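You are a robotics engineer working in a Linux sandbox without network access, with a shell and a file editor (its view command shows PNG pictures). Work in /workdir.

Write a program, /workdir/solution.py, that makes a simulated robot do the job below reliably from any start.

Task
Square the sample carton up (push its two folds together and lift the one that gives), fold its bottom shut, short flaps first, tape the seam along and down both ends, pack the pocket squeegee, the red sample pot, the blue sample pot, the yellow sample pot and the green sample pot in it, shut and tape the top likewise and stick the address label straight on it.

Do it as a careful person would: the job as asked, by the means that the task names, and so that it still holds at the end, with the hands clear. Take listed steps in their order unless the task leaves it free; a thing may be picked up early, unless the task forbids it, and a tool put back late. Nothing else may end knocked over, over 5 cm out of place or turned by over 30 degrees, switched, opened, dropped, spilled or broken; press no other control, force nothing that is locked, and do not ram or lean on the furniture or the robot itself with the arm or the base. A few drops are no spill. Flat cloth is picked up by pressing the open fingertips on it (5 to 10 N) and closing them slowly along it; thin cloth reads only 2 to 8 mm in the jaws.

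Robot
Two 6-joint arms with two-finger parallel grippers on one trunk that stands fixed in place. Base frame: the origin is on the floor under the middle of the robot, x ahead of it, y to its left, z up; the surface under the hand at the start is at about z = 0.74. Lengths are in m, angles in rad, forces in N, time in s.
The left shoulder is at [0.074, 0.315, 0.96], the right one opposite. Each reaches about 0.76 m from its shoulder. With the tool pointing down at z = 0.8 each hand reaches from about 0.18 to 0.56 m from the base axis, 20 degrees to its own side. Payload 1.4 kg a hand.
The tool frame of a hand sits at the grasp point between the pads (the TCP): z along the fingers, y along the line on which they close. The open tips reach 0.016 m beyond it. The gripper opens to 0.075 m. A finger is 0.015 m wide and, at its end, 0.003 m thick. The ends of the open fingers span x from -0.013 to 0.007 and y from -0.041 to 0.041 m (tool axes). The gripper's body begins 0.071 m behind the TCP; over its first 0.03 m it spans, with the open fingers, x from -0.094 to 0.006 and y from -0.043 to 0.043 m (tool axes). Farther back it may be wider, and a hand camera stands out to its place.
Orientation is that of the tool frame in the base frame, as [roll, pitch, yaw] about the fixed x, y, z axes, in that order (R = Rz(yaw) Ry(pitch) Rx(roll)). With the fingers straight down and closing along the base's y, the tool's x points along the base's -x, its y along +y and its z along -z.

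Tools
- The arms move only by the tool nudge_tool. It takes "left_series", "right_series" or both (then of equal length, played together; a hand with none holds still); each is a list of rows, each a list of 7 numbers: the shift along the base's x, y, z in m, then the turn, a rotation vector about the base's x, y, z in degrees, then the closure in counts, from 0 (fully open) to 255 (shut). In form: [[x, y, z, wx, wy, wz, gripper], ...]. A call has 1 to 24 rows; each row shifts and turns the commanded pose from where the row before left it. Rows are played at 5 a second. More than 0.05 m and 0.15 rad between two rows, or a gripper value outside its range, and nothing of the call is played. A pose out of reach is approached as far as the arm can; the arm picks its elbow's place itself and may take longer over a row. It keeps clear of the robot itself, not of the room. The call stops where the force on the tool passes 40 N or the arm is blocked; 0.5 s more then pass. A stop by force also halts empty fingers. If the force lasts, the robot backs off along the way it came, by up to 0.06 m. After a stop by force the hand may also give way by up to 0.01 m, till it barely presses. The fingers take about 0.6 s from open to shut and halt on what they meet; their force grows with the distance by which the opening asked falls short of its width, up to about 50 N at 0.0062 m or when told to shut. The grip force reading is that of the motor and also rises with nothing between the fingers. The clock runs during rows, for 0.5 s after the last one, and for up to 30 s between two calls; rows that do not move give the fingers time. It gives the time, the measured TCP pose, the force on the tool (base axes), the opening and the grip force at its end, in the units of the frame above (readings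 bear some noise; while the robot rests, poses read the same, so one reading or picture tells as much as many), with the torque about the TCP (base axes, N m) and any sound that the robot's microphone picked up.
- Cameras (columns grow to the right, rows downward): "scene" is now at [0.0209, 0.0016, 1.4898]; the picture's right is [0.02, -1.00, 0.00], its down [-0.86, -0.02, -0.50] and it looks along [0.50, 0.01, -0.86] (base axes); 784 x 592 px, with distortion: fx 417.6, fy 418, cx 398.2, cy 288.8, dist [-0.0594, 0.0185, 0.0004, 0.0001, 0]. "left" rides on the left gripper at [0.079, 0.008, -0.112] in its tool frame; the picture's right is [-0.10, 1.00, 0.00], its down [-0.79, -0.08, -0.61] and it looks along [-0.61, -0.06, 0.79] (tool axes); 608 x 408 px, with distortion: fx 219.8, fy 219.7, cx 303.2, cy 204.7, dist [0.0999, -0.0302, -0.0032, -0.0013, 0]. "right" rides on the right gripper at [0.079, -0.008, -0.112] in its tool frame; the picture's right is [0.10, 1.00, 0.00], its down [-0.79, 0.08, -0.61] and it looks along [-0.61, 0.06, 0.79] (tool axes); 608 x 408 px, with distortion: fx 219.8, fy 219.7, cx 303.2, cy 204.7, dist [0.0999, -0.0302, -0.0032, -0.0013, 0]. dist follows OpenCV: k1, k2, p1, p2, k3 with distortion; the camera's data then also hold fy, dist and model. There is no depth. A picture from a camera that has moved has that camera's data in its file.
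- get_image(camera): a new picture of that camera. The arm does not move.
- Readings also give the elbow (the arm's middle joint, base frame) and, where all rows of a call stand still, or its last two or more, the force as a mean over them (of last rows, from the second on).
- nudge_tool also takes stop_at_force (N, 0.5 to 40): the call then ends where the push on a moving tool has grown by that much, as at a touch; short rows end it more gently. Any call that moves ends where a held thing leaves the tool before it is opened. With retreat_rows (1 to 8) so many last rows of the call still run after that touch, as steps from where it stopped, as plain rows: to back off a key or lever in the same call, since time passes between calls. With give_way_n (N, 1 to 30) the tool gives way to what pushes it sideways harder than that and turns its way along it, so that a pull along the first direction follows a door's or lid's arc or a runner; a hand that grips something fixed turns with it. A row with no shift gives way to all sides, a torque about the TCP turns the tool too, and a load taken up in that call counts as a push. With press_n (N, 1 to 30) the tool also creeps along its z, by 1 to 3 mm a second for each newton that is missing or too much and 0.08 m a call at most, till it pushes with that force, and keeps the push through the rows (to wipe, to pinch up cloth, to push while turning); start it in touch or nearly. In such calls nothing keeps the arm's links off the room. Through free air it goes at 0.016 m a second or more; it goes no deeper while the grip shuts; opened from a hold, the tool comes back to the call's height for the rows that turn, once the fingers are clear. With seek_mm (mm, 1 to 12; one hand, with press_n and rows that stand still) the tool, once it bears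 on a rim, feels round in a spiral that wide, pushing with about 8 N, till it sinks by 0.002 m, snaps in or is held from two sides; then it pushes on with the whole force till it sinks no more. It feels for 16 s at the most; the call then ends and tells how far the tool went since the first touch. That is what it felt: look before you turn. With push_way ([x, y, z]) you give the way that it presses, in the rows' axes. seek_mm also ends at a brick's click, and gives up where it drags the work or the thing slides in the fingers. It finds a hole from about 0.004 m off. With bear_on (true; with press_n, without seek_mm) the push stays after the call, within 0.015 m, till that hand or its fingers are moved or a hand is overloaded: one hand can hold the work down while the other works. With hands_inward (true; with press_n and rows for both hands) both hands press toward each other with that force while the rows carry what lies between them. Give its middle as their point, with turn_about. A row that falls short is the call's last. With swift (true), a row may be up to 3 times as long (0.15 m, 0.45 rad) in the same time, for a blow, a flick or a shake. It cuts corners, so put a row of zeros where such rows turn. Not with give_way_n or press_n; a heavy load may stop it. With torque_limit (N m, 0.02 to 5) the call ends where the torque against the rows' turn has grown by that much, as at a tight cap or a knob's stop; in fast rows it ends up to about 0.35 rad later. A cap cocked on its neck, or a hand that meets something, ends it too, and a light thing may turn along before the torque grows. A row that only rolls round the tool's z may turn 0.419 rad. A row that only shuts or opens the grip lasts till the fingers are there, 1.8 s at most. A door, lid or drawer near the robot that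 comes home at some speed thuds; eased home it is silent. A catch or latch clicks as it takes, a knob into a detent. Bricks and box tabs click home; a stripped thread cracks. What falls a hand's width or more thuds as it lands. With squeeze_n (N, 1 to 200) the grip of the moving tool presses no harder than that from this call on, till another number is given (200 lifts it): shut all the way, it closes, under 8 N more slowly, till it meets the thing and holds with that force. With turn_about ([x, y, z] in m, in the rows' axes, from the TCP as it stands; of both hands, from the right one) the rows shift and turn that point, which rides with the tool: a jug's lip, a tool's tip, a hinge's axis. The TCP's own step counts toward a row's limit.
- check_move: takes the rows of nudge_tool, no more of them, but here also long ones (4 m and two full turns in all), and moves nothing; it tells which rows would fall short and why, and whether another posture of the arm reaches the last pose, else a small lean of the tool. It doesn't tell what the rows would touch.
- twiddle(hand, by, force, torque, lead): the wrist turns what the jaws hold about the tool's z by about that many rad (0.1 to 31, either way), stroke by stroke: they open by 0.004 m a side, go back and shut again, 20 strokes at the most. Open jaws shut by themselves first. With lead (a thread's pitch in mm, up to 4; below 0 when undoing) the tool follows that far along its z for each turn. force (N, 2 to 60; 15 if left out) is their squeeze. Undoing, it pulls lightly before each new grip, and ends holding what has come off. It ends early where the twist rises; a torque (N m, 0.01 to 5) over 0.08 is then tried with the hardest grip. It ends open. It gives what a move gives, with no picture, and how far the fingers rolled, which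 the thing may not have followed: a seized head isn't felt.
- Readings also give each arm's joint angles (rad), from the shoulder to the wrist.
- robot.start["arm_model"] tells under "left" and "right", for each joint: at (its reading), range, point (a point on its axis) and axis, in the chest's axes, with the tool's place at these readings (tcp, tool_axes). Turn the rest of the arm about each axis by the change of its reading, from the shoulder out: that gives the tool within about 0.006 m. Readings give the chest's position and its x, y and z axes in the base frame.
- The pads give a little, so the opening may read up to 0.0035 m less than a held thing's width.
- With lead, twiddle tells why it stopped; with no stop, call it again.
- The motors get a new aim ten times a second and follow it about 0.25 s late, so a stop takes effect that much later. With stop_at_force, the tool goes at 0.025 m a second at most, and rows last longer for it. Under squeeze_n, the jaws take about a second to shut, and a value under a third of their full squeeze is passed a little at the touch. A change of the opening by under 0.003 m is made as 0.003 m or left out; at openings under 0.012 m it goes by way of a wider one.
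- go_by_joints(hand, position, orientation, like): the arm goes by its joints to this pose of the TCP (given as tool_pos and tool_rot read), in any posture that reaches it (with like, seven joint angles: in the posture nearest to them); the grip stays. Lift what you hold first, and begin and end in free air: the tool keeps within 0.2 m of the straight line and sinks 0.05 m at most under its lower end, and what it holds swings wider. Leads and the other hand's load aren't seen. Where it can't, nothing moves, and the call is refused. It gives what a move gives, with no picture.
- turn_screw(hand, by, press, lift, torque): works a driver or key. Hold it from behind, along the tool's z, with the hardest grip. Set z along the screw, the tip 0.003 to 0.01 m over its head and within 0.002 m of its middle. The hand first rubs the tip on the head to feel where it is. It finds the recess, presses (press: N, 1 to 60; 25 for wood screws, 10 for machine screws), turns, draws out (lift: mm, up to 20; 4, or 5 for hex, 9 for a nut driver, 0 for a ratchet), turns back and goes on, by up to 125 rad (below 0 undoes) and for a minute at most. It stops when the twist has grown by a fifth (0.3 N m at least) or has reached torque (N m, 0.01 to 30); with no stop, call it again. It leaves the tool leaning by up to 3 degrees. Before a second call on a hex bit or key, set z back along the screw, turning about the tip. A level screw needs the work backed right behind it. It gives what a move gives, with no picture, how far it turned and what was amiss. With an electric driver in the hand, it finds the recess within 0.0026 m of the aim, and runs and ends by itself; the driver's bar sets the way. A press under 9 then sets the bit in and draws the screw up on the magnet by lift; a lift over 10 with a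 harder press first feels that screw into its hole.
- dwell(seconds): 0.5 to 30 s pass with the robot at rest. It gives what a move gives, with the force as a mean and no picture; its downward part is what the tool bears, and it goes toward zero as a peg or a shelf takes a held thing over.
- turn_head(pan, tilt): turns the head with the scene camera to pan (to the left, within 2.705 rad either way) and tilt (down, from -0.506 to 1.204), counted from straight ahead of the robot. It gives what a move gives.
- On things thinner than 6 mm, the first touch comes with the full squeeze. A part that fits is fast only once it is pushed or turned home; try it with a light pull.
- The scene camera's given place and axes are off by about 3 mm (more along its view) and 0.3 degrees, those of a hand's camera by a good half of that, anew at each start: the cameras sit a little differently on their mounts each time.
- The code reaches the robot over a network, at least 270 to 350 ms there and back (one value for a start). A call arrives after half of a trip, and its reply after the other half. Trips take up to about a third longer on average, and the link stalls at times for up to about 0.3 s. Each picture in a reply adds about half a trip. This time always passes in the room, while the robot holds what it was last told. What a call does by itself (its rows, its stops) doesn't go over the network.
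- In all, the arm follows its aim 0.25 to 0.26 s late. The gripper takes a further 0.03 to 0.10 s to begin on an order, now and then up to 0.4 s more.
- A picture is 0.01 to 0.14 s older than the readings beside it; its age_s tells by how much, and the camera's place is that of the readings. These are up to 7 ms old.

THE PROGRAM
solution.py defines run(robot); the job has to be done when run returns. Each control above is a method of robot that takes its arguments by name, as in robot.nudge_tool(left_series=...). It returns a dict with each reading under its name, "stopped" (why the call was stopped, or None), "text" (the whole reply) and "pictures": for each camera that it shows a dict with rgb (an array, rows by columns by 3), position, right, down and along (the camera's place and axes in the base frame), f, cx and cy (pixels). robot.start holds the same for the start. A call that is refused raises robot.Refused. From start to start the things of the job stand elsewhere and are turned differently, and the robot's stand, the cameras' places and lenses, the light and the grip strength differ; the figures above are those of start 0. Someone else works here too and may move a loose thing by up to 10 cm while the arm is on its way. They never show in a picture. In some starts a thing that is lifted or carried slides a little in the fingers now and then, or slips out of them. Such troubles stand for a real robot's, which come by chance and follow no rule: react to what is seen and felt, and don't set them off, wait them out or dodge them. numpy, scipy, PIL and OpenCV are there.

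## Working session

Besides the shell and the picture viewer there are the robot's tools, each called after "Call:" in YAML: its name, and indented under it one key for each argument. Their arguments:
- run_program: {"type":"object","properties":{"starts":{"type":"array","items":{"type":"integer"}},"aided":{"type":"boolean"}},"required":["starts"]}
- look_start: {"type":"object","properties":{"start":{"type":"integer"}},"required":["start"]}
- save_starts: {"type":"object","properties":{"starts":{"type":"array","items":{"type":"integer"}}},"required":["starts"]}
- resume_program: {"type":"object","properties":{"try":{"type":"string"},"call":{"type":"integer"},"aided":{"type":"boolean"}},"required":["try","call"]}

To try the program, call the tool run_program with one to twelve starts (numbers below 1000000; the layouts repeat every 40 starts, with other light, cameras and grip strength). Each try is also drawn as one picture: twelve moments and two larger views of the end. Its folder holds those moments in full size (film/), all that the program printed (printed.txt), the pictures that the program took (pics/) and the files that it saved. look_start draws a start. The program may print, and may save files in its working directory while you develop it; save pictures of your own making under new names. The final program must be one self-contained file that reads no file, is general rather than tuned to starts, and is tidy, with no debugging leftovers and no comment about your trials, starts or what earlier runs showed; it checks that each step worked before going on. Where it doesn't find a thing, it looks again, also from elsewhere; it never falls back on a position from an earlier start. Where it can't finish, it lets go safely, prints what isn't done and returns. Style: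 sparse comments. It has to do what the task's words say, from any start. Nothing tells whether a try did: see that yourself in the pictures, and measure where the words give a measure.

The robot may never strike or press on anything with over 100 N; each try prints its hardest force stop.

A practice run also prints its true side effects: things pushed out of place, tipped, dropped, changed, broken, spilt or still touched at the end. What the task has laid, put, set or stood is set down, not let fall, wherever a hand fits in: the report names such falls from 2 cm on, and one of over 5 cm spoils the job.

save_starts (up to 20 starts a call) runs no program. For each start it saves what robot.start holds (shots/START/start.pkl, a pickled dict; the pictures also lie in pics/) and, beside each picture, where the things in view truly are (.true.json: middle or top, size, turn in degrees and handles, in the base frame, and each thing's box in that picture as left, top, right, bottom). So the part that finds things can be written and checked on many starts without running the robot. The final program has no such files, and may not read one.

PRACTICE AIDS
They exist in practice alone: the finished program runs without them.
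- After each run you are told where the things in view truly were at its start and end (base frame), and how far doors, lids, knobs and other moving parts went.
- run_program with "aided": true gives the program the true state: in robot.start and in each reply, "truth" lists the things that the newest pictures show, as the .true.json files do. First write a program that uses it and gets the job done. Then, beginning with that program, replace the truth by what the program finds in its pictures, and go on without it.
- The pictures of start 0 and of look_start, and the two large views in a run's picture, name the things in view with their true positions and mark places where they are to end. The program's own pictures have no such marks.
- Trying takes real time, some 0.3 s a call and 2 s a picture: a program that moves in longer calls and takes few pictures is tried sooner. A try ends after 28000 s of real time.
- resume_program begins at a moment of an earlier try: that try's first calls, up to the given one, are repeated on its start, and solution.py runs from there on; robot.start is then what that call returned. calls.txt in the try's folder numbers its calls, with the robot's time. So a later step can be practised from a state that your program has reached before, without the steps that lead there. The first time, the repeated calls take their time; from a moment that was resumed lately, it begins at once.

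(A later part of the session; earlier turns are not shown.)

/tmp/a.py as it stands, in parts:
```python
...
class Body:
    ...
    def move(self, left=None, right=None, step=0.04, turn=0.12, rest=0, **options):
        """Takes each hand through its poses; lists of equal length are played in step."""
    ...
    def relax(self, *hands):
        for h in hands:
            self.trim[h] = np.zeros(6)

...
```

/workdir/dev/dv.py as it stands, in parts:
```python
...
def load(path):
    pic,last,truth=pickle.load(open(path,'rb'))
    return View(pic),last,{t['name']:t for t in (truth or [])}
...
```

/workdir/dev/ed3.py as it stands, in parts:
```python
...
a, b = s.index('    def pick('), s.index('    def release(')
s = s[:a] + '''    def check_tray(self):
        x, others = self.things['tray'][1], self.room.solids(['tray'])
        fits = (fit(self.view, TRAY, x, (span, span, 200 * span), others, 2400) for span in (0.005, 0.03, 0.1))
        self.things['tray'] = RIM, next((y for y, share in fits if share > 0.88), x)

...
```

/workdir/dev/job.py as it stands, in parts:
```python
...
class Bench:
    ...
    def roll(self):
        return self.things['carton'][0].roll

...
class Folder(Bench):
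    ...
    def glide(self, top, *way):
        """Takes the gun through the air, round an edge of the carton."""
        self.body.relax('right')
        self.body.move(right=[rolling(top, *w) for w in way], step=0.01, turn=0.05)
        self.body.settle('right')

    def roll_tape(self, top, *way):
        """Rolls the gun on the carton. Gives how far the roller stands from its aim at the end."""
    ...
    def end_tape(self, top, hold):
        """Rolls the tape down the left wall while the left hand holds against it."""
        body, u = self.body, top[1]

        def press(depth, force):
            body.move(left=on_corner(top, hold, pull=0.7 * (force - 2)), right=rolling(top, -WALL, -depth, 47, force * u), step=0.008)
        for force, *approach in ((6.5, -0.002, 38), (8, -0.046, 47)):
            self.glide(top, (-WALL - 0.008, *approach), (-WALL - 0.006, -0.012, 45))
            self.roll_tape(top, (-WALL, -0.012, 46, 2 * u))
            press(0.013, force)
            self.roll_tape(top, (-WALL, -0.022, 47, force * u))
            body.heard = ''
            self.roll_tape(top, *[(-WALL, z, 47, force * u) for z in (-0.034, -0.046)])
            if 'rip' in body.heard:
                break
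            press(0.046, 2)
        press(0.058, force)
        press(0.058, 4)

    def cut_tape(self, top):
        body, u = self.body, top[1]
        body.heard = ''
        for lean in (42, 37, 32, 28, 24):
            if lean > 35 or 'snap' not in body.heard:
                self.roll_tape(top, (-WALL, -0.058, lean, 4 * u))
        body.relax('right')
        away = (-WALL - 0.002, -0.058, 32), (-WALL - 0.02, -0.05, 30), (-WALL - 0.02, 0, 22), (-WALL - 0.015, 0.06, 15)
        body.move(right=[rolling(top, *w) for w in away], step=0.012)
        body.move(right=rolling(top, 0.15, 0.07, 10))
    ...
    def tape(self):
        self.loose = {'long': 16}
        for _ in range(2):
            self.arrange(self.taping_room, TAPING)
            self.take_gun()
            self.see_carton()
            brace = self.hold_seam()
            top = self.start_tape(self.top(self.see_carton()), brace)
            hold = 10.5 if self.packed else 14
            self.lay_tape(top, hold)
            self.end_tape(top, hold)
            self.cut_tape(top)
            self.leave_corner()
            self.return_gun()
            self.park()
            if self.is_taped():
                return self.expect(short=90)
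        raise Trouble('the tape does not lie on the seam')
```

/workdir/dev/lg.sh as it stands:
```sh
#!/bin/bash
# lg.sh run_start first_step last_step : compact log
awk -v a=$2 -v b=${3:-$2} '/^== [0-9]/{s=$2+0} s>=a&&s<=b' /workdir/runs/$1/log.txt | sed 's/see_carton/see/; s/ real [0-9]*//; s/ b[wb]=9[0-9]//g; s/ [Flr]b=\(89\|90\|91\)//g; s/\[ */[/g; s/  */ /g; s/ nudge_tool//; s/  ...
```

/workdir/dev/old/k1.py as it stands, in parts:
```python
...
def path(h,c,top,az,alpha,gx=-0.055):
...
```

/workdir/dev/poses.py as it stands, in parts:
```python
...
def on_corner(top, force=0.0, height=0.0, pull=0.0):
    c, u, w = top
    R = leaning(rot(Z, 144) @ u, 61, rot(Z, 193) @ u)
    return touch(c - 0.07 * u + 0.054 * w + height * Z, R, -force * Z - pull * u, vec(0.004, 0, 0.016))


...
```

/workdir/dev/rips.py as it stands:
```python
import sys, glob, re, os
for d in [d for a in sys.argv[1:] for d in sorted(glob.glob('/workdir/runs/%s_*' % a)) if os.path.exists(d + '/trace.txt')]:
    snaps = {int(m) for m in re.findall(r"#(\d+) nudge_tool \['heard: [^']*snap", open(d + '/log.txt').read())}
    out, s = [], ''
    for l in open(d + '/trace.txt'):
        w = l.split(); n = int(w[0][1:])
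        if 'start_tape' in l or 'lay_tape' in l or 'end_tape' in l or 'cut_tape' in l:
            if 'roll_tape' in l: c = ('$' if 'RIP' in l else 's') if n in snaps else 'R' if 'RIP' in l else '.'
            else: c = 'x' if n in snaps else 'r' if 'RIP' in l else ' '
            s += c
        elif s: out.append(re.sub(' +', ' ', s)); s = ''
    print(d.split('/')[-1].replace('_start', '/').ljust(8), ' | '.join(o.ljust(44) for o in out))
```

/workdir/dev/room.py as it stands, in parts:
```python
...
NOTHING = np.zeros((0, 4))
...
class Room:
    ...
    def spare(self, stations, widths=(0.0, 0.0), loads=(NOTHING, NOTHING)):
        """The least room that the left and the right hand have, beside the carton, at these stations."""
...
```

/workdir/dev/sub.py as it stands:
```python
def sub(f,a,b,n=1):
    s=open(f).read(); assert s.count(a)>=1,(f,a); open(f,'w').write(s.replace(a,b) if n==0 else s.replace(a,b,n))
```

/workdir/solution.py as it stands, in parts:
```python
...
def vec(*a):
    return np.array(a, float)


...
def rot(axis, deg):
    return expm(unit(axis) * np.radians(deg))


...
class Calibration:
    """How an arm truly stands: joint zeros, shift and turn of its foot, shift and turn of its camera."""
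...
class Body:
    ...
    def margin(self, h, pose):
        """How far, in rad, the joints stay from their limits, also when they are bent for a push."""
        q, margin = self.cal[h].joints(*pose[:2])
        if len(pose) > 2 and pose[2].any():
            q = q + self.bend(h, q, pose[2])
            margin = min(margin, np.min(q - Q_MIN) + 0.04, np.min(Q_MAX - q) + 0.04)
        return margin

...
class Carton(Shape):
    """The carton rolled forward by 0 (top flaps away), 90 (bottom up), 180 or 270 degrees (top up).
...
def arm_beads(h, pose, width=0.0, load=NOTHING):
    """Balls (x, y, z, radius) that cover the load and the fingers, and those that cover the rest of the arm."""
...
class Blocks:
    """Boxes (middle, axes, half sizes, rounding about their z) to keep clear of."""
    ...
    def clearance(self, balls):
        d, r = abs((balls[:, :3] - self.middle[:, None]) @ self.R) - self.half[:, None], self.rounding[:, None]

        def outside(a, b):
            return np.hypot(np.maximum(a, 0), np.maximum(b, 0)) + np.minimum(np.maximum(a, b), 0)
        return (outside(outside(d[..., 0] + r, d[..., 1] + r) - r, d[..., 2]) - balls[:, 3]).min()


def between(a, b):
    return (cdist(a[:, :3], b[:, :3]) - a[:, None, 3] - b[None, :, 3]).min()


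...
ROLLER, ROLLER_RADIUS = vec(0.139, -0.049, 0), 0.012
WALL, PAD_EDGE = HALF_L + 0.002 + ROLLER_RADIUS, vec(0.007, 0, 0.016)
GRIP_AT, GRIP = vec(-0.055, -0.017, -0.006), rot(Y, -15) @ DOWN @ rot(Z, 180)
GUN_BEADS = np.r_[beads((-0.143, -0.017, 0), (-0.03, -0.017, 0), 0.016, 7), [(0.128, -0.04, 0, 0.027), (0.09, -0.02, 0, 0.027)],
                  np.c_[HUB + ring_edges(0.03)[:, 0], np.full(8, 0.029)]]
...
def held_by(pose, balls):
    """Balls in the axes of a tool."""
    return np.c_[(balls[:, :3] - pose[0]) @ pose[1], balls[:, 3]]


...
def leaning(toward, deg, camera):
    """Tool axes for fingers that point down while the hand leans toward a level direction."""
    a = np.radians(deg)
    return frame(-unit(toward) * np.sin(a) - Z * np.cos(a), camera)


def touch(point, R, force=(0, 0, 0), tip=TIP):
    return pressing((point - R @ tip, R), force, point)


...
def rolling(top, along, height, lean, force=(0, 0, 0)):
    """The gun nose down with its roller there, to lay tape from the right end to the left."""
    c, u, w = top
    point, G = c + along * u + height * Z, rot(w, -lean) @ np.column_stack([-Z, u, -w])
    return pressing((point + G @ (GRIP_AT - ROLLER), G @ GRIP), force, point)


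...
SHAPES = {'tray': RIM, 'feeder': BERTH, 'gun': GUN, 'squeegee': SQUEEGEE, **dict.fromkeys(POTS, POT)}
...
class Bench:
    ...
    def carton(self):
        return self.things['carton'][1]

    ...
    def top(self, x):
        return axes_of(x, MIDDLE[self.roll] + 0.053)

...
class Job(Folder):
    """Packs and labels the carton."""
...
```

```bash
cd /workdir/dev; cat > z2.py <<'E'
import sys, glob, pickle, os
sys.path.insert(0, '/workdir'); os.chdir('/tmp')
import solution
from solution import *
class Fake:
    Refused = RuntimeError
    start = pickle.load(open(sorted(glob.glob('/workdir/shots/*/start.pkl'))[0], 'rb'))
def corner(s, ww, head=144):
    def f(top, force=0.0, height=0.0, pull=0.0):
        c, u, w = top
        R = leaning(rot(Z, head) @ u, 61, rot(Z, head + 49) @ u)
        return touch(c + s * u + ww * w + height * Z, R, -force * Z - pull * u, vec(0.004, 0, 0.016))
    return f
for f in sorted(glob.glob('/workdir/runs/110*/state_6.pkl') + glob.glob('/workdir/runs/110*/state_16.pkl')+glob.glob('/workdir/runs/099*/state_6.pkl')):
    job = Job(Fake()); b = job.body
    d, cal, _, _, more, things, room = pickle.load(open(f, 'rb'))
    b.__dict__.update(d); job.__dict__.update(more); room.setdefault('poster', [f for f in room.get('fixed', []) if f[0][0] > .3]); job.room.__dict__.update(room)
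    b.cal = {h: Calibration(h, x) for h, x in cal.items()}
    job.things.update({k: (SHAPES[k] if r is None else Carton(r), x) for k, (r, x) in things.items()})
    b.pose = b.aim; top = job.top(job.carton); out = []
    r = ROLLER_RADIUS; u, loads = top[1], (NOTHING, held_by((GRIP_AT, GRIP), GUN_BEADS))
    late = (-WALL - 0.008, r + 0.002, 33), (-WALL - 0.006, -0.012, 45), (-WALL, -0.058, 47, 4 * u), (-WALL - 0.02, -0.05, 32)
    mid = [(s, r, np.interp(s, (-0.1, -0.02, 0.025, 0.1), (32, 20, 15, 12))) for s in (0.025, 0, -0.02, -0.04, -0.06, -0.08, -0.095)]
    for s, ww in ((-0.07, 0.054), (-0.03, 0.054), (-0.02, 0.054), (-0.02, 0.05), (0, 0.05)):
        oc = corner(s, ww)
        out.append('%3.0f/%3.0f' % tuple(1000 * job.room.spare([{'left': oc(top, 12), 'right': rolling(top, *w)} for w in ws], (0, 0.024), loads) for ws in (mid, late)))
    print(f.split('start')[1][:12].ljust(12), np.round(job.carton[:3], 2), ' '.join(out))
E
OMP_NUM_THREADS=1 python3 z2.py; sed -n 1,140p room.py
```

```text
120/state_6. [  0.4   -0.16 -52.57]  34/  9  34/  9  34/  9  30/  9  30/  9
121/state_6. [  0.41  -0.1  -48.71]  34/ 10  34/ 10  34/ 10  30/ 10  30/  7
122/state_6. [  0.44  -0.13 -45.49]  34/ 37  34/ 28  34/ 29  30/ 25  30/ 24
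124/state_6. [  0.43  -0.13 -52.12]  34/ 18  34/ -2  34/ -7  30/-11  30/-27
125/state_6. [  0.43  -0.13 -52.01]  34/ 17  34/ -4  34/ -9  30/-13  30/-30
135/state_6. [  0.41  -0.17 -48.96]  34/ 12  34/ 12  34/ 12  30/ 12  30/ 12
136/state_6. [  0.43  -0.13 -52.96]  34/ 15  34/ -9  34/-15  30/-18  30/-35
139/state_6. [  0.41  -0.13 -53.71]  34/ 18  34/ -1  34/ -6  30/-10  30/-27
157/state_6. [  0.39  -0.16 -53.45]  34/  9  34/  9  34/  9  30/  9  30/  9
179/state_6. [  0.41  -0.14 -52.33]  34/ 21  34/ 13  34/ 10  30/  4  30/-10
100/state_16 [  0.43  -0.1  -55.3 ]  34/ 16  29/-11  25/-17  24/-22  17/-35
100/state_6. [  0.45  -0.13 -40.51]  34/ 37  34/ 28  34/ 29  30/ 25  30/ 24
109/state_16 [  0.43  -0.1  -55.89]  34/ 14  27/-17  23/-22  21/-28  15/-42
109/state_6. [  0.42  -0.14 -48.14]  34/ 16  34/ 16  34/ 16  30/ 16  30/ 16
116/state_16 [  0.43  -0.09 -54.35]  34/ 14  26/-18  22/-23  20/-29  13/-44
116/state_6. [  0.44  -0.13 -48.64]  34/ 32  34/ 21  34/ 19  30/ 17  30/ 13
118/state_16 [  0.42  -0.08 -54.93]  34/  5  21/-25  17/-30  15/-36   2/-54
118/state_6. [  0.43  -0.13 -52.32]  34/ 18  34/ -4  34/ -8  30/-12  30/-29
133/state_16 [  0.39  -0.14 -56.05]  34/ 12  34/ 12  34/ 12  30/ 12  30/ 12
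133/state_6. [  0.41  -0.14 -54.65]  34/ 16  34/ -8  34/-14  30/-17  30/-34
134/state_16 [  0.44  -0.1  -54.59]  34/ 17  31/ -8  27/-13  25/-19  19/-33
134/state_6. [  0.43  -0.05 -41.32]  34/  9  34/  9  34/  9  30/  9  30/  9
135/state_16 [  0.39  -0.13 -60.34]  34/ 12  29/-10  26/-16  24/-21  17/-34
135/state_6. [  0.43  -0.13 -54.66]  34/ -1  34/-29  34/-39  30/-42  30/-58
139/state_16 [  0.4   -0.16 -61.01]  16/ 13   8/-17   6/-30  10/-32   6/-57
139/state_6. [  0.41  -0.13 -52.81]  34/ 16  34/  6  34/  2  30/ -3  30/-18
142/state_6. [  0.45  -0.13 -46.21]  34/ 37  34/ 28  34/ 28  30/ 25  30/ 22
157/state_16 [  0.43  -0.11 -54.73]  34/ 21  33/ -0  30/ -6  28/-11  21/-22
157/state_6. [  0.43  -0.13 -53.33]  34/ 14  34/-13  34/-20  30/-23  30/-39


def beads(a, b, radius, count):
    return np.c_[np.linspace(a, b, count), np.full(count, radius)]


def finger_beads():
    z = np.linspace(0.0145, -0.068, 9)
    thick = np.interp(z, (-0.05, -0.012, 0.016), (0.022, 0.006, 0.003))
    back = np.interp(z, (-0.068, -0.038, -0.009, 0.016), (-0.075, -0.056, -0.033, -0.013))
    return np.concatenate([beads((0.007 - t / 2, t / 2, z), (x + t / 2, t / 2, z), t / 2, 4) for z, t, x in zip(z, thick, back)])


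FINGER = finger_beads()
PALM = np.concatenate([*(beads((-0.009, y, -0.086), (-0.079, y, -0.086), 0.016, 4) for y in (-0.028, 0, 0.028)),
                       beads((-0.044, 0, -0.115), (-0.044, 0, -0.166), 0.032, 3),
                       beads((-0.01, 0, -0.135), (0.07, 0, -0.122), 0.007, 6), [(0.083, 0, -0.117, 0.019)]])
FOREARM = np.c_[np.linspace((0, 0, 0.01), (0.225, 0, 0.06), 8), (0.066, 0.07, 0.07, 0.068, 0.062, 0.054, 0.046, 0.04)]
NOTHING = np.zeros((0, 4))
TIP = vec(-0.003, 0, 0.016)
TRUNK = [(vec(0.02, 0, 0.77), np.eye(3), vec(0.148, 0.43, 0.102), 0.0), (vec(0, 0, 1.2), np.eye(3), vec(0.05, 0.05, 0.32), 0.05),
         *((vec(0.06, y, 0.92), np.eye(3), vec(0.068, 0.068, 0.07), 0.068) for y in (-0.3, 0.3))]


def carried(balls, p, R):
    return np.c_[p + balls[:, :3] @ R.T, balls[:, 3]]


def arm_beads(h, pose, width=0.0, load=NOTHING):
    """Balls (x, y, z, radius) that cover the load and the fingers, and those that cover the rest of the arm."""
    finger = FINGER + vec(0, width / 2, 0, 0)
    q = ik(h, *pose[:2])[0]
    _, _, P, axes = chain(h, q)
    wrist = P[4] + np.outer((0, 0.5, 0, 0), P[3] - P[4]) + np.outer((0, 0, 0.037, 0.075), SIDE[h] * axes[4])
    links = np.r_[np.c_[np.r_[wrist, P[1] + np.outer((0.55, 0.75), P[2] - P[1])], np.full(6, 0.04)],
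                  carried(FOREARM, P[2], _rz(-SIDE[h] * q[0]) @ _ry(q[1] + q[2] - PI / 2))]
    return carried(np.r_[load, finger, finger * vec(1, -1, 1, 1)], *pose[:2]), np.r_[carried(PALM, *pose[:2]), links]


class Blocks:
    """Boxes (middle, axes, half sizes, rounding about their z) to keep clear of."""

    def __init__(self, blocks):
        self.middle, self.R, self.half, self.rounding = map(np.array, zip(*blocks))

    def clearance(self, balls):
        d, r = abs((balls[:, :3] - self.middle[:, None]) @ self.R) - self.half[:, None], self.rounding[:, None]

        def outside(a, b):
            return np.hypot(np.maximum(a, 0), np.maximum(b, 0)) + np.minimum(np.maximum(a, b), 0)
        return (outside(outside(d[..., 0] + r, d[..., 1] + r) - r, d[..., 2]) - balls[:, 3]).min()


def between(a, b):
    return (cdist(a[:, :3], b[:, :3]) - a[:, None, 3] - b[None, :, 3]).min()


def standing_at(x):
    return vec(x[0], x[1], TABLE), rot(Z, x[2])


class Room:
    """What stands where, and how the arms get about in between."""

    def __init__(self, body):
        self.body, self.things, self.known, self.edge = body, {}, {}, 0.0
        self.held, self.unknown_below = dict.fromkeys(SIDE, NOTHING), TABLE + 0.09
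        self.poster, self.trunk = [], Blocks(TRUNK)

    def add_poster(self, ends):
        u = unit(vec(*ends[1] - ends[0], 0))
        R = frame(rot(u, 15) @ Z, u)
        half = vec(max(np.linalg.norm(ends[1] - ends[0]) / 2, 0.21), 0.02, 0.145)
        self.poster = [(vec(*ends.mean(0), TABLE) + R @ vec(0, -0.02, 0.14), R, half, 0.0)]

    def solids(self, skip=()):
        for name, (shape, x) in self.things.items():
            if self.known.get(name, (None,))[0] is not x:
                self.known[name] = x, shape.blocks(x)
        return [block for name in self.things if name not in skip for block in self.known[name][1]]

    def blocks(self, skip=()):
        return TRUNK + self.poster + self.solids(skip)

    def judge(self, h, skip=(), width=0.0, load=NOTHING, more=(), apart=False):
        """A function that tells how much room, in m, a pose leaves; 0.1 rad to a joint's limit counts as 0.01 m."""
        blocks = Blocks(self.blocks(skip) + list(more))
        other = OTHER[h]
        beside = np.concatenate(arm_beads(other, self.body.pose(other), self.body.width(other), self.held[other]))

        def room(pose):
            tips, arm = arm_beads(h, pose, width, load)
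            balls = np.r_[tips, arm]
            return min(0.1 * self.body.margin(h, pose), blocks.clearance(balls), (arm[:, 2] - arm[:, 3]).min() - TABLE,
                       between(balls, beside) if apart else 1.0)
        return room

    def spare(self, stations, widths=(0.0, 0.0), loads=(NOTHING, NOTHING)):
        """The least room that the left and the right hand have, beside the carton, at these stations."""
        blocks, least = Blocks(self.blocks(['carton'])), 1.0
        for station in stations:
            arms = []
            for h, pose in station.items():
                tips, arm = arm_beads(h, pose, widths[h == 'right'], loads[h == 'right'])
                arms.append(np.r_[tips, arm])
                least = min(least, 0.1 * self.body.margin(h, pose), blocks.clearance(arms[-1]), (arm[:, 2] - arm[:, 3]).min() - TABLE)
                if len(pose) > 2 and self.trunk.clearance(arm) < 0.02 + 0.004 * np.linalg.norm(pose[2][:3]):
                    least = min(least, self.trunk.clearance(arm_beads(h, self.body.command(h, pose))[1]) + 0.008)
            if len(arms) == 2:
                gap = between(*arms)
                least = min(least, gap + 0.004, 2.5 * gap - 0.008)
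        return least

    def route(self, h, goal):
        """Poses through free air to the goal, straight in the joints or by a detour."""
        cal, width = self.body.cal[h], max(self.body.width(h), self.body.opening(h))
        berths = [(middle, R, half + 0.014, rounding + 0.014) for middle, R, half, rounding in self.solids()]
        unknown = vec(0.6, 0, self.unknown_below - 0.1), np.eye(3), vec(1, 1, 0.1), 0.0
        room = self.judge(h, self.things, width, self.held[h], [*berths, unknown], apart=True)
        ends = self.body.aim(h), goal
        q0, q1 = (np.clip(cal.joints(*pose[:2])[0], Q_MIN + 0.07, Q_MAX - 0.07) for pose in ends)
        tight = [room(pose) for pose in ends]
        rng, detours = np.random.default_rng(0), []
        for _ in range(150):
            shares = np.sort(rng.uniform(0, 1, rng.integers(1, 3))).round(rng.integers(0, 2))
            raised = vec(0, -0.25, -0.1, 0.1, 0, 0) + vec(0.25, 0.2, 0.25, 0.35, 0.25, 0.2) * rng.normal(size=(len(shares), 6))
            detours.append([q0, *np.clip(q0 + shares[:, None] * (q1 - q0) + raised * rng.uniform(0.3, 1.5), Q_MIN + vec(0.25, 0.25, 0.6, 0.25, 0.25, 0.25), Q_MAX - 0.25), q1])
        best = -1.0, None
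        for way in [[q0, q1]] + sorted(detours, key=lambda w: np.linalg.norm(np.diff(w, axis=0), axis=1).sum()):
            stations = np.concatenate([np.linspace(a, b, int(abs(b - a).max() / 0.085) + 2)[1:] for a, b in zip(way, way[1:])])
            worst = 1.0
            for q in rng.permutation(stations):
                need = min(0.015, *(t + 0.03 * np.linalg.norm(q - e) for t, e in zip(tight, (q0, q1))))
                worst = min(worst, room(cal.true(*chain(h, q)[:2])) - need)
                if worst < best[0]:
                    break
            if worst > best[0]:
                best = worst, stations
            if worst > -0.003:
                break
```

```bash
cd /workdir/dev; cat > z3.py <<'E'
import sys, glob, pickle, os
sys.path.insert(0, '/workdir'); os.chdir('/tmp')
import solution
from solution import *
class Fake:
    Refused = RuntimeError
    start = pickle.load(open(sorted(glob.glob('/workdir/shots/*/start.pkl'))[0], 'rb'))
def corner(s, ww, head=144, lean=61, cam=49):
    def f(top, force=0.0, height=0.0, pull=0.0):
        c, u, w = top
        R = leaning(rot(Z, head) @ u, lean, rot(Z, head + cam) @ u)
        return touch(c + s * u + ww * w + height * Z, R, -force * Z - pull * u, vec(0.004, 0, 0.016))
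    return f
jobs = []
for f in ['110_start135/state_6', '110_start157/state_6', '110_start118/state_16', '110_start116/state_6', '110_start139/state_16']:
    job = Job(Fake()); b = job.body
    d, cal, _, _, more, things, room = pickle.load(open('/workdir/runs/%s.pkl' % f, 'rb'))
    b.__dict__.update(d); job.__dict__.update(more); job.room.__dict__.update(room)
    b.cal = {h: Calibration(h, x) for h, x in cal.items()}
    job.things.update({k: (SHAPES[k] if r is None else Carton(r), x) for k, (r, x) in things.items()})
    b.pose = b.aim; jobs.append(job)
load = held_by((GRIP_AT, GRIP), GUN_BEADS); r = ROLLER_RADIUS
pre = []
for job in jobs:
    top = job.top(job.carton); u = top[1]
    ws = [(-WALL - 0.008, r + 0.002, 33), (-WALL - 0.006, -0.012, 45), (-WALL, -0.058, 47, 4 * u), (-WALL - 0.02, -0.05, 32)] + [(s, r, np.interp(s, (-0.1, -0.02, 0.025, 0.1), (32, 20, 15, 12))) for s in (0.025, -0.02, -0.06, -0.095)]
    pre.append((job, top, [np.concatenate(arm_beads('right', rolling(top, *w), 0.024, load)) for w in ws], Blocks(job.room.blocks(['carton']))))
def ev(*a):
    out = []
    for job, top, rs, blocks in pre:
        pose = corner(*a)(top, 12); L = np.concatenate(arm_beads('left', pose))
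        out.append((min(between(L, x) for x in rs), 0.1 * job.body.margin('left', pose), blocks.clearance(L)))
    return np.array(out)
np.set_printoptions(linewidth=200)
print((1000 * ev(-0.07, 0.054)).round().T); print((1000 * ev(-0.03, 0.054)).round().T)
for s, ww in ((-0.07, 0.054), (-0.045, 0.054), (-0.03, 0.054), (-0.07, 0.045), (-0.06, 0.045), (-0.05, 0.045), (-0.07, 0.04)):
    res = sorted(((np.minimum(ev(s, ww, h, l, c).min(1), 0.03).mean(), h, l, c) for h in (124, 134, 139, 144, 154) for l in (50, 56, 61, 66) for c in (20, 49, 80)), reverse=True)
    print(s, ww, ['%.0f %d %d %d' % (1000 * a, *b) for a, *b in res[:5]])
E
OMP_NUM_THREADS=1 python3 z3.py
```

```text
[[ 3. 10.  6. 28.  9.]
 [60. 66. 53. 71. 53.]
 [55. 55. 53. 57. 16.]]
[[-8. -2. -7. 17. -4.]
 [63. 68. 56. 73. 55.]
 [51. 51. 51. 53.  8.]]
-0.07 0.054 ['14 144 66 49', '12 144 66 80', '11 144 61 49', '11 139 66 80', '11 139 66 49']
-0.045 0.054 ['6 144 66 49', '6 144 66 80', '5 139 66 49', '5 139 66 80', '4 144 61 80']
-0.03 0.054 ['3 144 66 49', '3 144 66 80', '1 139 66 80', '1 139 66 49', '1 144 61 80']
-0.07 0.045 ['10 144 66 49', '9 139 66 80', '9 139 66 49', '9 144 66 80', '7 144 61 49']
-0.06 0.045 ['7 139 66 80', '7 139 66 49', '6 144 66 49', '5 144 66 80', '5 139 61 80']
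-0.05 0.045 ['5 139 66 49', '4 139 66 80', '3 144 66 49', '3 144 66 80', '2 139 61 80']
-0.07 0.04 ['8 139 66 80', '7 144 66 49', '7 139 66 49', '6 144 66 80', '6 139 61 80']
```

```bash
cd /workdir/dev; awk '/def lay_tape/,/def leave_corner/' job_106.py.bak; python3 rips.py 099; python3 rips.py 098; python3 rips.py 107;  python3 rips.py 108; python3 rips.py 109
```

```text
    def lay_tape(self, top):
        body, u, r = self.body, top[1], ROLLER_RADIUS

        def along(*places):
            return [(s, r, np.interp(s, (-0.1, -0.02, 0.025, 0.1), (32, 20, 15, 12)), -np.interp(s, (-0.1, -0.06), (6, 8)) * Z) for s in places]
        self.glide(top, (WALL + 0.002, 0.018, 8), (HALF_L - 0.01, 0.018, 12))
        self.roll_tape(top, (HALF_L - 0.011, r, 12, -3 * Z), *along(0.095, 0.078, 0.06, 0.042, 0.025))
        body.move(left=[(*body.aim('left'), 0.15 * body.goal['left'][2]), shifted(on_seam(top, 0, 0.025), -0.025 * u)], step=0.012)
        body.jaws(left=0, rows=1)
        body.move(left=[on_corner(top, 0, 0.03), on_corner(top, 0, 0.012)], step=0.02)
        body.settle('left')
        body.follow([{'left': on_corner(top, force)} for force in (3, 8, 10.5 if self.packed else 14)], limit=3, yielding=['left'], step=0.012)
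        self.roll_tape(top, *along(0.02, 0, -0.02, -0.04, -0.06, -0.08, -0.095))
        self.glide(top, (-0.098, r + 0.002, 32), (-0.105, r + 0.008, 32), (-WALL - 0.008, r + 0.002, 33))
        self.glide(top, (-WALL - 0.008, -0.002, 38), (-WALL - 0.006, -0.012, 45))
        self.roll_tape(top, (-WALL, -0.012, 46, 2 * u), *[(-WALL, z, 47, 4 * u) for z in (-0.014, -0.024, -0.036, -0.048, -0.058)])
        body.heard = ''
        for lean in (42, 37, 32, 28, 24):
            if lean > 35 or 'snap' not in body.heard:
                self.roll_tape(top, (-WALL, -0.058, lean, 4 * u))
        body.relax('right')
        away = (-WALL - 0.002, -0.058, 32), (-WALL - 0.02, -0.05, 30), (-WALL - 0.02, 0, 22), (-WALL - 0.015, 0.06, 15)
        body.move(right=[rolling(top, *w) for w in away], step=0.012)
        body.move(right=rolling(top, 0.15, 0.07, 10))

    def leave_corner(self):
099/120   . .R.R R.RRRR .RRRRRR .RRR..s.              |  .r.$RR R.RRRR .R.RRRR .R.R.$..             
099/121   . .RRR R..RRR .RRR.RR .RRR...s              |  .r.$RR R.RRRR .R.RRRR .RRR$.Rs             
099/122   . .RRR r ...RRR R.RRRRR ......s.            |  .r.$.R R..RRR .RRRRRR .RR.R$s.             
099/124   . .RRR R..RRR .RRRRRR .RRR..s.              |  R .$.R R.RRRR .RRRRRR R..RR...             
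099/125   . .RR. R..RRR .RRRRR. .R.R..s.              |  R $R.R R..RRR .R.RRRR .R.....s             
099/135   . .RRR R..RRR .RRRRRR .R.R..s.              |  . .... . .... . ....                        |  .r.$.R R..RRR .RRRRRR .RR.R.Rs             
099/136   . .RRR r...RRR .RRRRRR R.R.R.s.             |  .r.$RR R..RRR .RRRRRR .R.R..$s             
099/139   . .R.R .R.RRR .RRRRRR .RR..R.s              |  .r$R.R R..RRR .RRRRRR .R....$s             
099/157   . .RRR R..RRR .RRRRR. .RR...s.              |  .r.$RR R..RRR .RRRRRR .R....$s             
099/179   . .RRR R..RRR .RRRRRR .RR.R..s              |  .r.$RR R..RRR .RRRRR. .RR.R$.s             
098/103   . .RRR R..RRR .RRRRRR .RRR..s.              |  R $.RR R..RRR .RRRRRR .RR.R.$s             
098/113   . .RRR R..RRR .RRR.RR .RR.R.s.              |  .r..RR R..RRR .RRRRRR .R.R.$s.             
098/117   . .RRR R..RRR .RR.RRR .RR.R..s              |  R .$RR R..RRR .RRRRRR .R..R.$s             
098/118   . .RRR R..RRR .RRRRR.r .R....s.             |  .r.$RR R..RRR .RRRRR. .R.....s             
098/119   . .RRR R..RRR .RRRRRR .R....s.              |  .rR$RR R..RRR .R.RRRR R.......... x        
098/128   . .RRR R..RRR .RRRRRR .RR.R..s              |  .r.$RR r ...RR. r.RRRRRR .RR....s          
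098/130   . .R.R R..RRR .RRRRRR .R..R.s.              |  .r.$.R R..RRR .RR.RRR R.R.R.s.             
098/137   . .R.R R..RRR .RRR.RR .R....s.              |  .r$R.R R..RRR .R.RRRR R..R.$s.             
098/138   . .RRR R..RRR .RRRRRR .RR.R..s              |  .r.$RR R..RRR .RR.RRR R....RRs             
098/139   . .RRR R..RRR .RRRRRR .RR.R..s              |  .r.$.R R..RRR .RRRRRR .R....$s             
107/122   . .R.R R.RRRR .RRRRRR .r.RR .s             
108/122   . .RRR R..RRR .RRRRRR . ... .r.RR s.       
109/122   . .RRR R..RRR .RRRRRR . ... . ... s.        |  . .RRR R..RRR .RRRRRRr .rR.R s.            
```

```bash
cd /workdir/dev; cat rips.py; python3 - <<'E'
from sub import sub
sub('job.py', '''        """Rolls the tape down the left wall while the left hand holds against it."""
        body, u = self.body, top[1]

        def press(depth, force):
            body.move(left=on_corner(top, hold, pull=0.7 * (force - 2)), right=rolling(top, -WALL, -depth, 47, force * u), step=0.008)
        for force, *approach in ((6.5, -0.002, 38), (8, -0.046, 47)):
            self.glide(top, (-WALL - 0.008, *approach), (-WALL - 0.006, -0.012, 45))
            self.roll_tape(top, (-WALL, -0.012, 46, 2 * u))
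            press(0.013, force)
            self.roll_tape(top, (-WALL, -0.022, 47, force * u))
            body.heard = ''
            self.roll_tape(top, *[(-WALL, z, 47, force * u) for z in (-0.034, -0.046)])
            if 'rip' in body.heard:
                break
            press(0.046, 2)
        press(0.058, force)
        press(0.058, 4)

    def cut_tape(self, top):
        body, u = self.body, top[1]
        body.heard = ''
        for lean in (42, 37, 32, 28, 24):
            if lean > 35 or 'snap' not in body.heard:
                self.roll_tape(top, (-WALL, -0.058, lean, 4 * u))
        body.relax('right')
        away = (-WALL - 0.002, -0.058, 32), (-WALL - 0.02, -0.05, 30), (-WALL - 0.02, 0, 22), (-WALL - 0.015, 0.06, 15)
''', '''        """Rolls the tape down the left wall, no harder than it needs to come off the roll. Gives that force."""
        body, u = self.body, top[1]

        def press(depth, force):
            body.move(left=on_corner(top, hold, pull=max(0, 0.8 * (force - 4))), right=rolling(top, -WALL, -depth, 47, force * u), step=0.008)
        for force, *approach in ((4.5, -0.002, 38), (6.5, -0.046, 47), (8, -0.046, 47)):
            self.glide(top, (-WALL - 0.008, *approach), (-WALL - 0.006, -0.012, 45))
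            self.roll_tape(top, (-WALL, -0.012, 46, 2 * u))
            press(0.013, force)
            self.roll_tape(top, (-WALL, -0.022, 47, force * u))
            body.heard = ''
            given_way = self.roll_tape(top, *[(-WALL, z, 47, force * u) for z in (-0.034, -0.046)]) @ u > 0.02
            if 'rip' in body.heard or given_way or force == 8:
                return force
            press(0.046, 2)

    def cut_tape(self, top, force):
        """Tilts the blade onto the tape, which is kept taut."""
        body, u = self.body, top[1]
        self.roll_tape(top, (-WALL, -0.056, 47, force * u))
        body.heard = ''
        for depth, lean in ((0.058, 42), (0.06, 37), (0.062, 32), (0.064, 28), (0.065, 24)):
            if lean > 35 or 'snap' not in body.heard:
                self.roll_tape(top, (-WALL, -depth, lean, min(force, 5.5) * u))
        body.relax('right')
        away = (-WALL - 0.002, -0.06, 32), (-WALL - 0.02, -0.05, 30), (-WALL - 0.02, 0, 22), (-WALL - 0.015, 0.06, 15)
''')
sub('job.py', '''            self.end_tape(top, hold)
            self.cut_tape(top)
''', '''            self.cut_tape(top, self.end_tape(top, hold))
''')
E
W=170 ./lg.sh 110_start119 5 6 | tail -70 | cut -c1-150
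```

```text
import sys, glob, re, os
for d in [d for a in sys.argv[1:] for d in sorted(glob.glob('/workdir/runs/%s_*' % a)) if os.path.exists(d + '/trace.txt')]:
    snaps = {int(m) for m in re.findall(r"#(\d+) nudge_tool \['heard: [^']*snap", open(d + '/log.txt').read())}
    out, s = [], ''
    for l in open(d + '/trace.txt'):
        w = l.split(); n = int(w[0][1:])
        if 'start_tape' in l or 'lay_tape' in l or 'end_tape' in l or 'cut_tape' in l:
            if 'roll_tape' in l: c = ('$' if 'RIP' in l else 's') if n in snaps else 'R' if 'RIP' in l else '.'
            else: c = 'x' if n in snaps else 'r' if 'RIP' in l else ' '
            s += c
        elif s: out.append(re.sub(' +', ' ', s)); s = ''
    print(d.split('/')[-1].replace('_start', '/').ljust(8), ' | '.join(o.ljust(44) for o in out))
 !! #437 roll_tape<start_tape<tape right margin -0.40 at 0/1 j3
 !! #438 roll_tape<start_tape<tape right margin -0.48 at 0/1 j3
 #460 ['stopped in row 4 (left hand): the arm was blocked (hand on something outside); the commanded pose is now the measured one']
 ** #460 TROUBLE an arm was stopped play<move<start_tape<tape<attempt
 #478 see [502 -68 1.9 88.0 82 88 92 88] 0.73 | T 
 arranged [502 -68 1.9] need -138 stand 64 clamp -362
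 search gun [482 -599 25.9] err [3 6 2.9]
 #489 hover gun [472 -602 23.6] err [-7 3 0.6] 1.09
 #493 see [502 -68 1.9 88.0 82 88 92 88] 0.71 | T 
 #507 see [494 -55 9.8 88.0 90 88 90 88] 0.62 | T [504 -72 866] 90.7 bt=2 lw=89
 !! #509 start_tape<tape<attempt right margin -2.64 at 38/39 j4
 !! #510 glide<start_tape<tape right margin -1.79 at 0/1 j4
 !! #511 glide<start_tape<tape right margin -1.79 at 0/1 j4
 !! #512 glide<start_tape<tape right margin -1.79 at 0/1 j4
 !! #513 roll_tape<start_tape<tape right margin -1.63 at 0/1 j4
 ** #513 TROUBLE the tape gun lost its way on the carton roll_tape<start_tape<tape<attempt
 !! #514 let_go<attempt right margin 0.02 at 0/1 j4
 !! #515 rise<let_go<attempt right margin -0.17 at 0/3 j4
 !! route right return_gun<lay_down<let_go -5
 !! #518 return_gun<lay_down<let_go right margin 0.00 at 0/50 j4
 #528 ['stopped in row 13 (right hand): the arm was blocked; the commanded pose is now the measured one']
 #530 ['right: row 1 (row 1: joint 3, 4 at its end (1 is at the shoulder); short by 0.013 m and 0.052 rad)']
 #532 see [500 -27 9.2 88.0 83 88 95 88] 0.75 | T 
 arranged [500 -27 9.2] need -182 stand 42 clamp -398
 search gun [512 -634 44.9] err [3 6 3.9]
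 #545 hover gun [507 -636 42.2] err [-2 4 1.2] 1.14
 #562 hover gun [485 -616 23.6] err [-6 3 0.6] 1.07
 #565 see [500 -28 9.3 88.0 83 88 95 88] 0.75 | T 
 #579 see [466 -10 17.9 88.0 90 88 90 88] 0.45 NOT FOUND | T [500 -24 865] 98.2 bt=14 lw=89
 #581 see [468 -10 17.5 88.0 90 88 90 88] 0.41 NOT FOUND | T [500 -24 865] 98.2 bt=14 lw=89
 #583 see [498 -17 11.1 88.0 90 88 90 88] 0.51 NOT FOUND | T [500 -24 865] 98.2 bt=14 lw=89
 !! #585 start_tape<tape<attempt right margin -2.70 at 37/38 j4
 !! #586 glide<start_tape<tape right margin -1.86 at 0/1 j4
 !! #587 glide<start_tape<tape right margin -1.86 at 0/1 j4
 !! #588 glide<start_tape<tape right margin -1.86 at 0/1 j4
 !! #589 roll_tape<start_tape<tape right margin -1.70 at 0/1 j4
 ** #589 TROUBLE the tape gun lost its way on the carton roll_tape<start_tape<tape<attempt
 !! #590 let_go<attempt right margin 0.03 at 0/1 j4
 !! #591 rise<let_go<attempt right margin -0.15 at 1/3 j4
 !! #593 return_gun<lay_down<let_go right margin 0.00 at 0/39 j4
 #606 see [502 -10 11.2 88.0 93 88 101 88] 0.80 | T 
 arranged [502 -10 11.2] need -199 stand 25 clamp -416
 search gun [496 -615 26.1] err [3 7 3.1]
 #615 hover gun [486 -619 23.9] err [-7 3 0.9] 1.08
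 #619 see [502 -10 10.9 88.0 93 88 101 88] 0.77 | T 
 #632 see [496 -0 13.7 88.0 90 88 90 88] 0.48 NOT FOUND | T [498 -6 865] 101.2 bt=13 lw=89
 #634 see [466 6 19.9 88.0 90 88 90 88] 0.45 NOT FOUND | T [498 -6 865] 101.2 bt=13 lw=89
 #636 see [495 -1 13.9 88.0 90 88 90 88] 0.64 | T [498 -6 865] 101.2 bt=13 lw=89
 !! #638 start_tape<tape<attempt right margin -2.87 at 37/38 j4
 !! #639 glide<start_tape<tape right margin -2.04 at 0/1 j4
 !! #640 glide<start_tape<tape right margin -2.04 at 0/1 j4
 !! #641 glide<start_tape<tape right margin -2.04 at 0/1 j4
 !! #642 roll_tape<start_tape<tape right margin -1.87 at 0/1 j4
 ** #642 TROUBLE the tape gun lost its way on the carton roll_tape<start_tape<tape<attempt
 !! #643 let_go<attempt right margin 0.01 at 0/1 j4
Traceback (most recent call last):
 File "solution.py", line 2907, in run
 job.attempt(step)
 ~~~~~~~~~~~^^^^^^
 File "solution.py", line 2695, in attempt
 return step()
 File "solution.py", line 2317, in tape
 top = self.start_tape(self.top(self.see()), brace)
 File "solution.py", line 2227, in start_tape
 self.roll_tape(top, (WALL, -0.056, lean, -2 * u))
 ~~~~~~~~~~~~~~^^^^^^^^^^^^^^^^^^^^^^^^^^^^^^^^^^^
 File "solution.py", line 2218, in roll_tape
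 raise Trouble('the tape gun lost its way on the carton')
<run_path>.Trouble: the tape gun lost its way on the carton
```

```bash
cd /workdir/dev; grep -h "arranged" ../runs/110_*/log.txt ../runs/09[89]_*/log.txt | sed 's/.*need //' | awk '{print $1}' | sort -n | uniq -c | head -14 | tr '\n' ';'; echo; W=170 ./lg.sh 110_start142 8 9 | head -40 | cut -c1-170; cat dv.py | head -30; ls ../runs/110_start142/v | tr '\n' ' ' | tail -c 900
```

```text
      2 -469;      1 -468;      1 -199;      1 -182;      1 -138;      1 -60;      1 -5;      2 -3;      1 -2;      1 0;      3 1;      6 2;      4 3;     10 4;
== 8 pack the squeegee call 436 t=1051
 #449 see [427 43 -77.1 87.6 0 -24 0 -23] 0.73 | T lt=-20 lw=88
 arranged [427 43 -77.1] need 27 stand 32 clamp 48
 search squeegee [563 299 40.3] err [3 -2 -4.7]
 grip squeegee [40. -8. 6. 0.] room 4
 search squeegee [563 299 41.0] err [3 -2 -4.0]
 grip squeegee [32. -8. 7. 0.] room 5
 #469 hover squeegee [567 295 43.4] err [6 -4 1.4] 0.96
 #472 ['stopped in row 1 (left hand): the held thing left the tool; the commanded pose is now the measured one']
 ** #472 TROUBLE an arm was stopped play<move<travel<carry_over<lower_in<put_in<pack<attempt
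 #478 see [426 43 -77.3 87.6 0 -24 0 -23] 0.72 | T lt=-20 lw=88
 arranged [426 43 -77.3] need 27 stand 32 clamp 48
 search squeegee [608 309 25.4] err [28 10 -96.6]
 grip squeegee [25. 0. 21. 0.] room 6
 search squeegee [610 309 24.2] err [28 11 -96.8]
 grip squeegee [24. 0. 21. 0.] room 6
 #499 hover squeegee [604 304 18.2] err [21 5 -19.8] 0.76
 #510 ['heard: thud']
 search squeegee [609 393 67.8] err [291 -746 -58.2]
 grip squeegee [48. -14. 9. 0.] room -2
 search squeegee [423 388 -135.9] err [105 -751 98.1]
 grip squeegee [44. -4. 7. 0.] room 3
 #545 hover squeegee [424 393 -138.4] err [106 -746 95.6] 0.85
 search squeegee [434 391 -126.4] err [116 -748 107.6]
 grip squeegee [56. -0. 51. -0.] room 5
 #559 hover squeegee [436 391 -121.2] err [118 -748 112.8] 0.73
 #568 ['heard: thud']
 ** #581 TROUBLE the squeegee was not found search<pack<attempt
 #584 see [426 43 -77.1 87.6 0 -24 0 -23] 0.74 | T lt=-20 lw=88
 arranged [426 43 -77.1] need 27 stand 32 clamp 48
 search squeegee [439 558 -164.3] err [121 -581 69.7]
 grip squeegee [16. 0. 7. 0.] room 7
 #601 hover squeegee [459 566 -172.2] err [141 -573 61.8] 0.83
 ** #617 TROUBLE the squeegee was not found search<pack<attempt
 #620 see [427 43 -76.9 87.6 0 -24 0 -23] 0.73 | T lt=-20 lw=88
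 arranged [427 43 -76.9] need 27 stand 32 clamp 48
 ** #632 TROUBLE the squeegee was not found search<pack<attempt
Traceback (most recent call last):
 File "solution.py", line 2907, in run
 job.attempt(step)
import os, pickle, json, sys, glob, time
for _f in ('kin','cam','arms','see','find','room','poses','job','pack'): exec(open(f'/workdir/dev/{_f}.py').read())
np.set_printoptions(precision=4,suppress=True,linewidth=160)
def load(path):
    pic,last,truth=pickle.load(open(path,'rb'))
    return View(pic),last,{t['name']:t for t in (truth or [])}
def lv(run,n):
    f=glob.glob(f'/workdir/runs/{run}*/v/{n:04d}_*.pkl')[0]
    v=View.__new__(View); v.__dict__.update(pickle.load(open(f,'rb'))); v.free,v.slopes,v.backdrop=None,{},None; return v
def start_view(s,cam='scene'):
    d=pickle.load(open(f'/workdir/shots/{s}/start.pkl','rb')); v=View(d['pictures'][cam]); v.name=cam; v.given=v.p,v.R
    v.hands={h:(np.array(d[h+'_tool_pos']),Rotation.from_euler('xyz',d[h+'_tool_rot']).as_matrix(),d[h+'_gripper_width']) for h in SIDE}
    v.truth={t['name']:t for t in json.load(open(f'/workdir/shots/{s}/pics/000_{cam}.true.json'))['things']}
    return v
def ortho(v,o,ex,ey,ur,vr,res=0.0005,grid=0.01,gain=1.0):
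    us=np.arange(ur[0],ur[1]-1e-9,res); vs=np.arange(vr[1],vr[0]+1e-9,-res)
    P=o+us[None,:,None]*ex+vs[:,None,None]*ey
    px=v.project(P).astype(np.float32)
    im=cv2.remap(v.rgb,px[...,0],px[...,1],cv2.INTER_CUBIC)[...,::-1]
    im=(255*(im/255.)**(1/gain)).astype(np.uint8).copy()
    if grid:
        for u in np.arange(np.ceil(ur[0]/grid)*grid,ur[1],grid):
            for w in np.arange(np.ceil(vr[0]/grid)*grid,vr[1],grid):
                c=(int(round((u-ur[0])/res)),int(round((vr[1]-w)/res)))
                big=abs(u/grid/5-round(u/grid/5))<.01 and abs(w/grid/5-round(w/grid/5))<.01
                cv2.circle(im,c,2 if big else 1 if grid/res>25 else 0,(255,255,0),-1)
                if big: cv2.putText(im,f'{u*1000:.0f},{w*1000:.0f}',(c[0]+3,c[1]-3),0,0.33,(255,255,0),1,cv2.LINE_AA)
    return im
def sheet(name,ims,cols):
    H=max(a.shape[0] for a in ims);W=max(a.shape[1] for a in ims)
cene.pkl 0374_right.pkl 0378_scene.pkl 0389_scene.pkl 0392_scene.pkl 0407_scene.pkl 0410_scene.pkl 0424_scene.pkl 0427_scene.pkl 0436_scene.pkl 0439_scene.pkl 0449_scene.pkl 0451_scene.pkl 0454_left.pkl 0461_scene.pkl 0464_left.pkl 0478_scene.pkl 0480_scene.pkl 0483_left.pkl 0490_scene.pkl 0493_left.pkl 0511_scene.pkl 0513_scene.pkl 0515_scene.pkl 0517_left.pkl 0519_left.pkl 0521_left.pkl 0524_left.pkl 0527_scene.pkl 0529_scene.pkl 0531_scene.pkl 0533_left.pkl 0535_left.pkl 0537_left.pkl 0540_left.pkl 0551_scene.pkl 0554_left.pkl 0571_scene.pkl 0573_scene.pkl 0575_scene.pkl 0577_left.pkl 0579_left.pkl 0581_left.pkl 0584_scene.pkl 0586_scene.pkl 0588_scene.pkl 0590_scene.pkl 0592_left.pkl 0595_left.pkl 0607_scene.pkl 0609_scene.pkl 0611_scene.pkl 0613_left.pkl 0615_left.pkl 0617_left.pkl 0620_scene.pkl 0622_scene.pkl 0624_scene.pkl 0626_scene.pkl 0628_left.pkl 0630_left.pkl 0632_left.pkl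 
```

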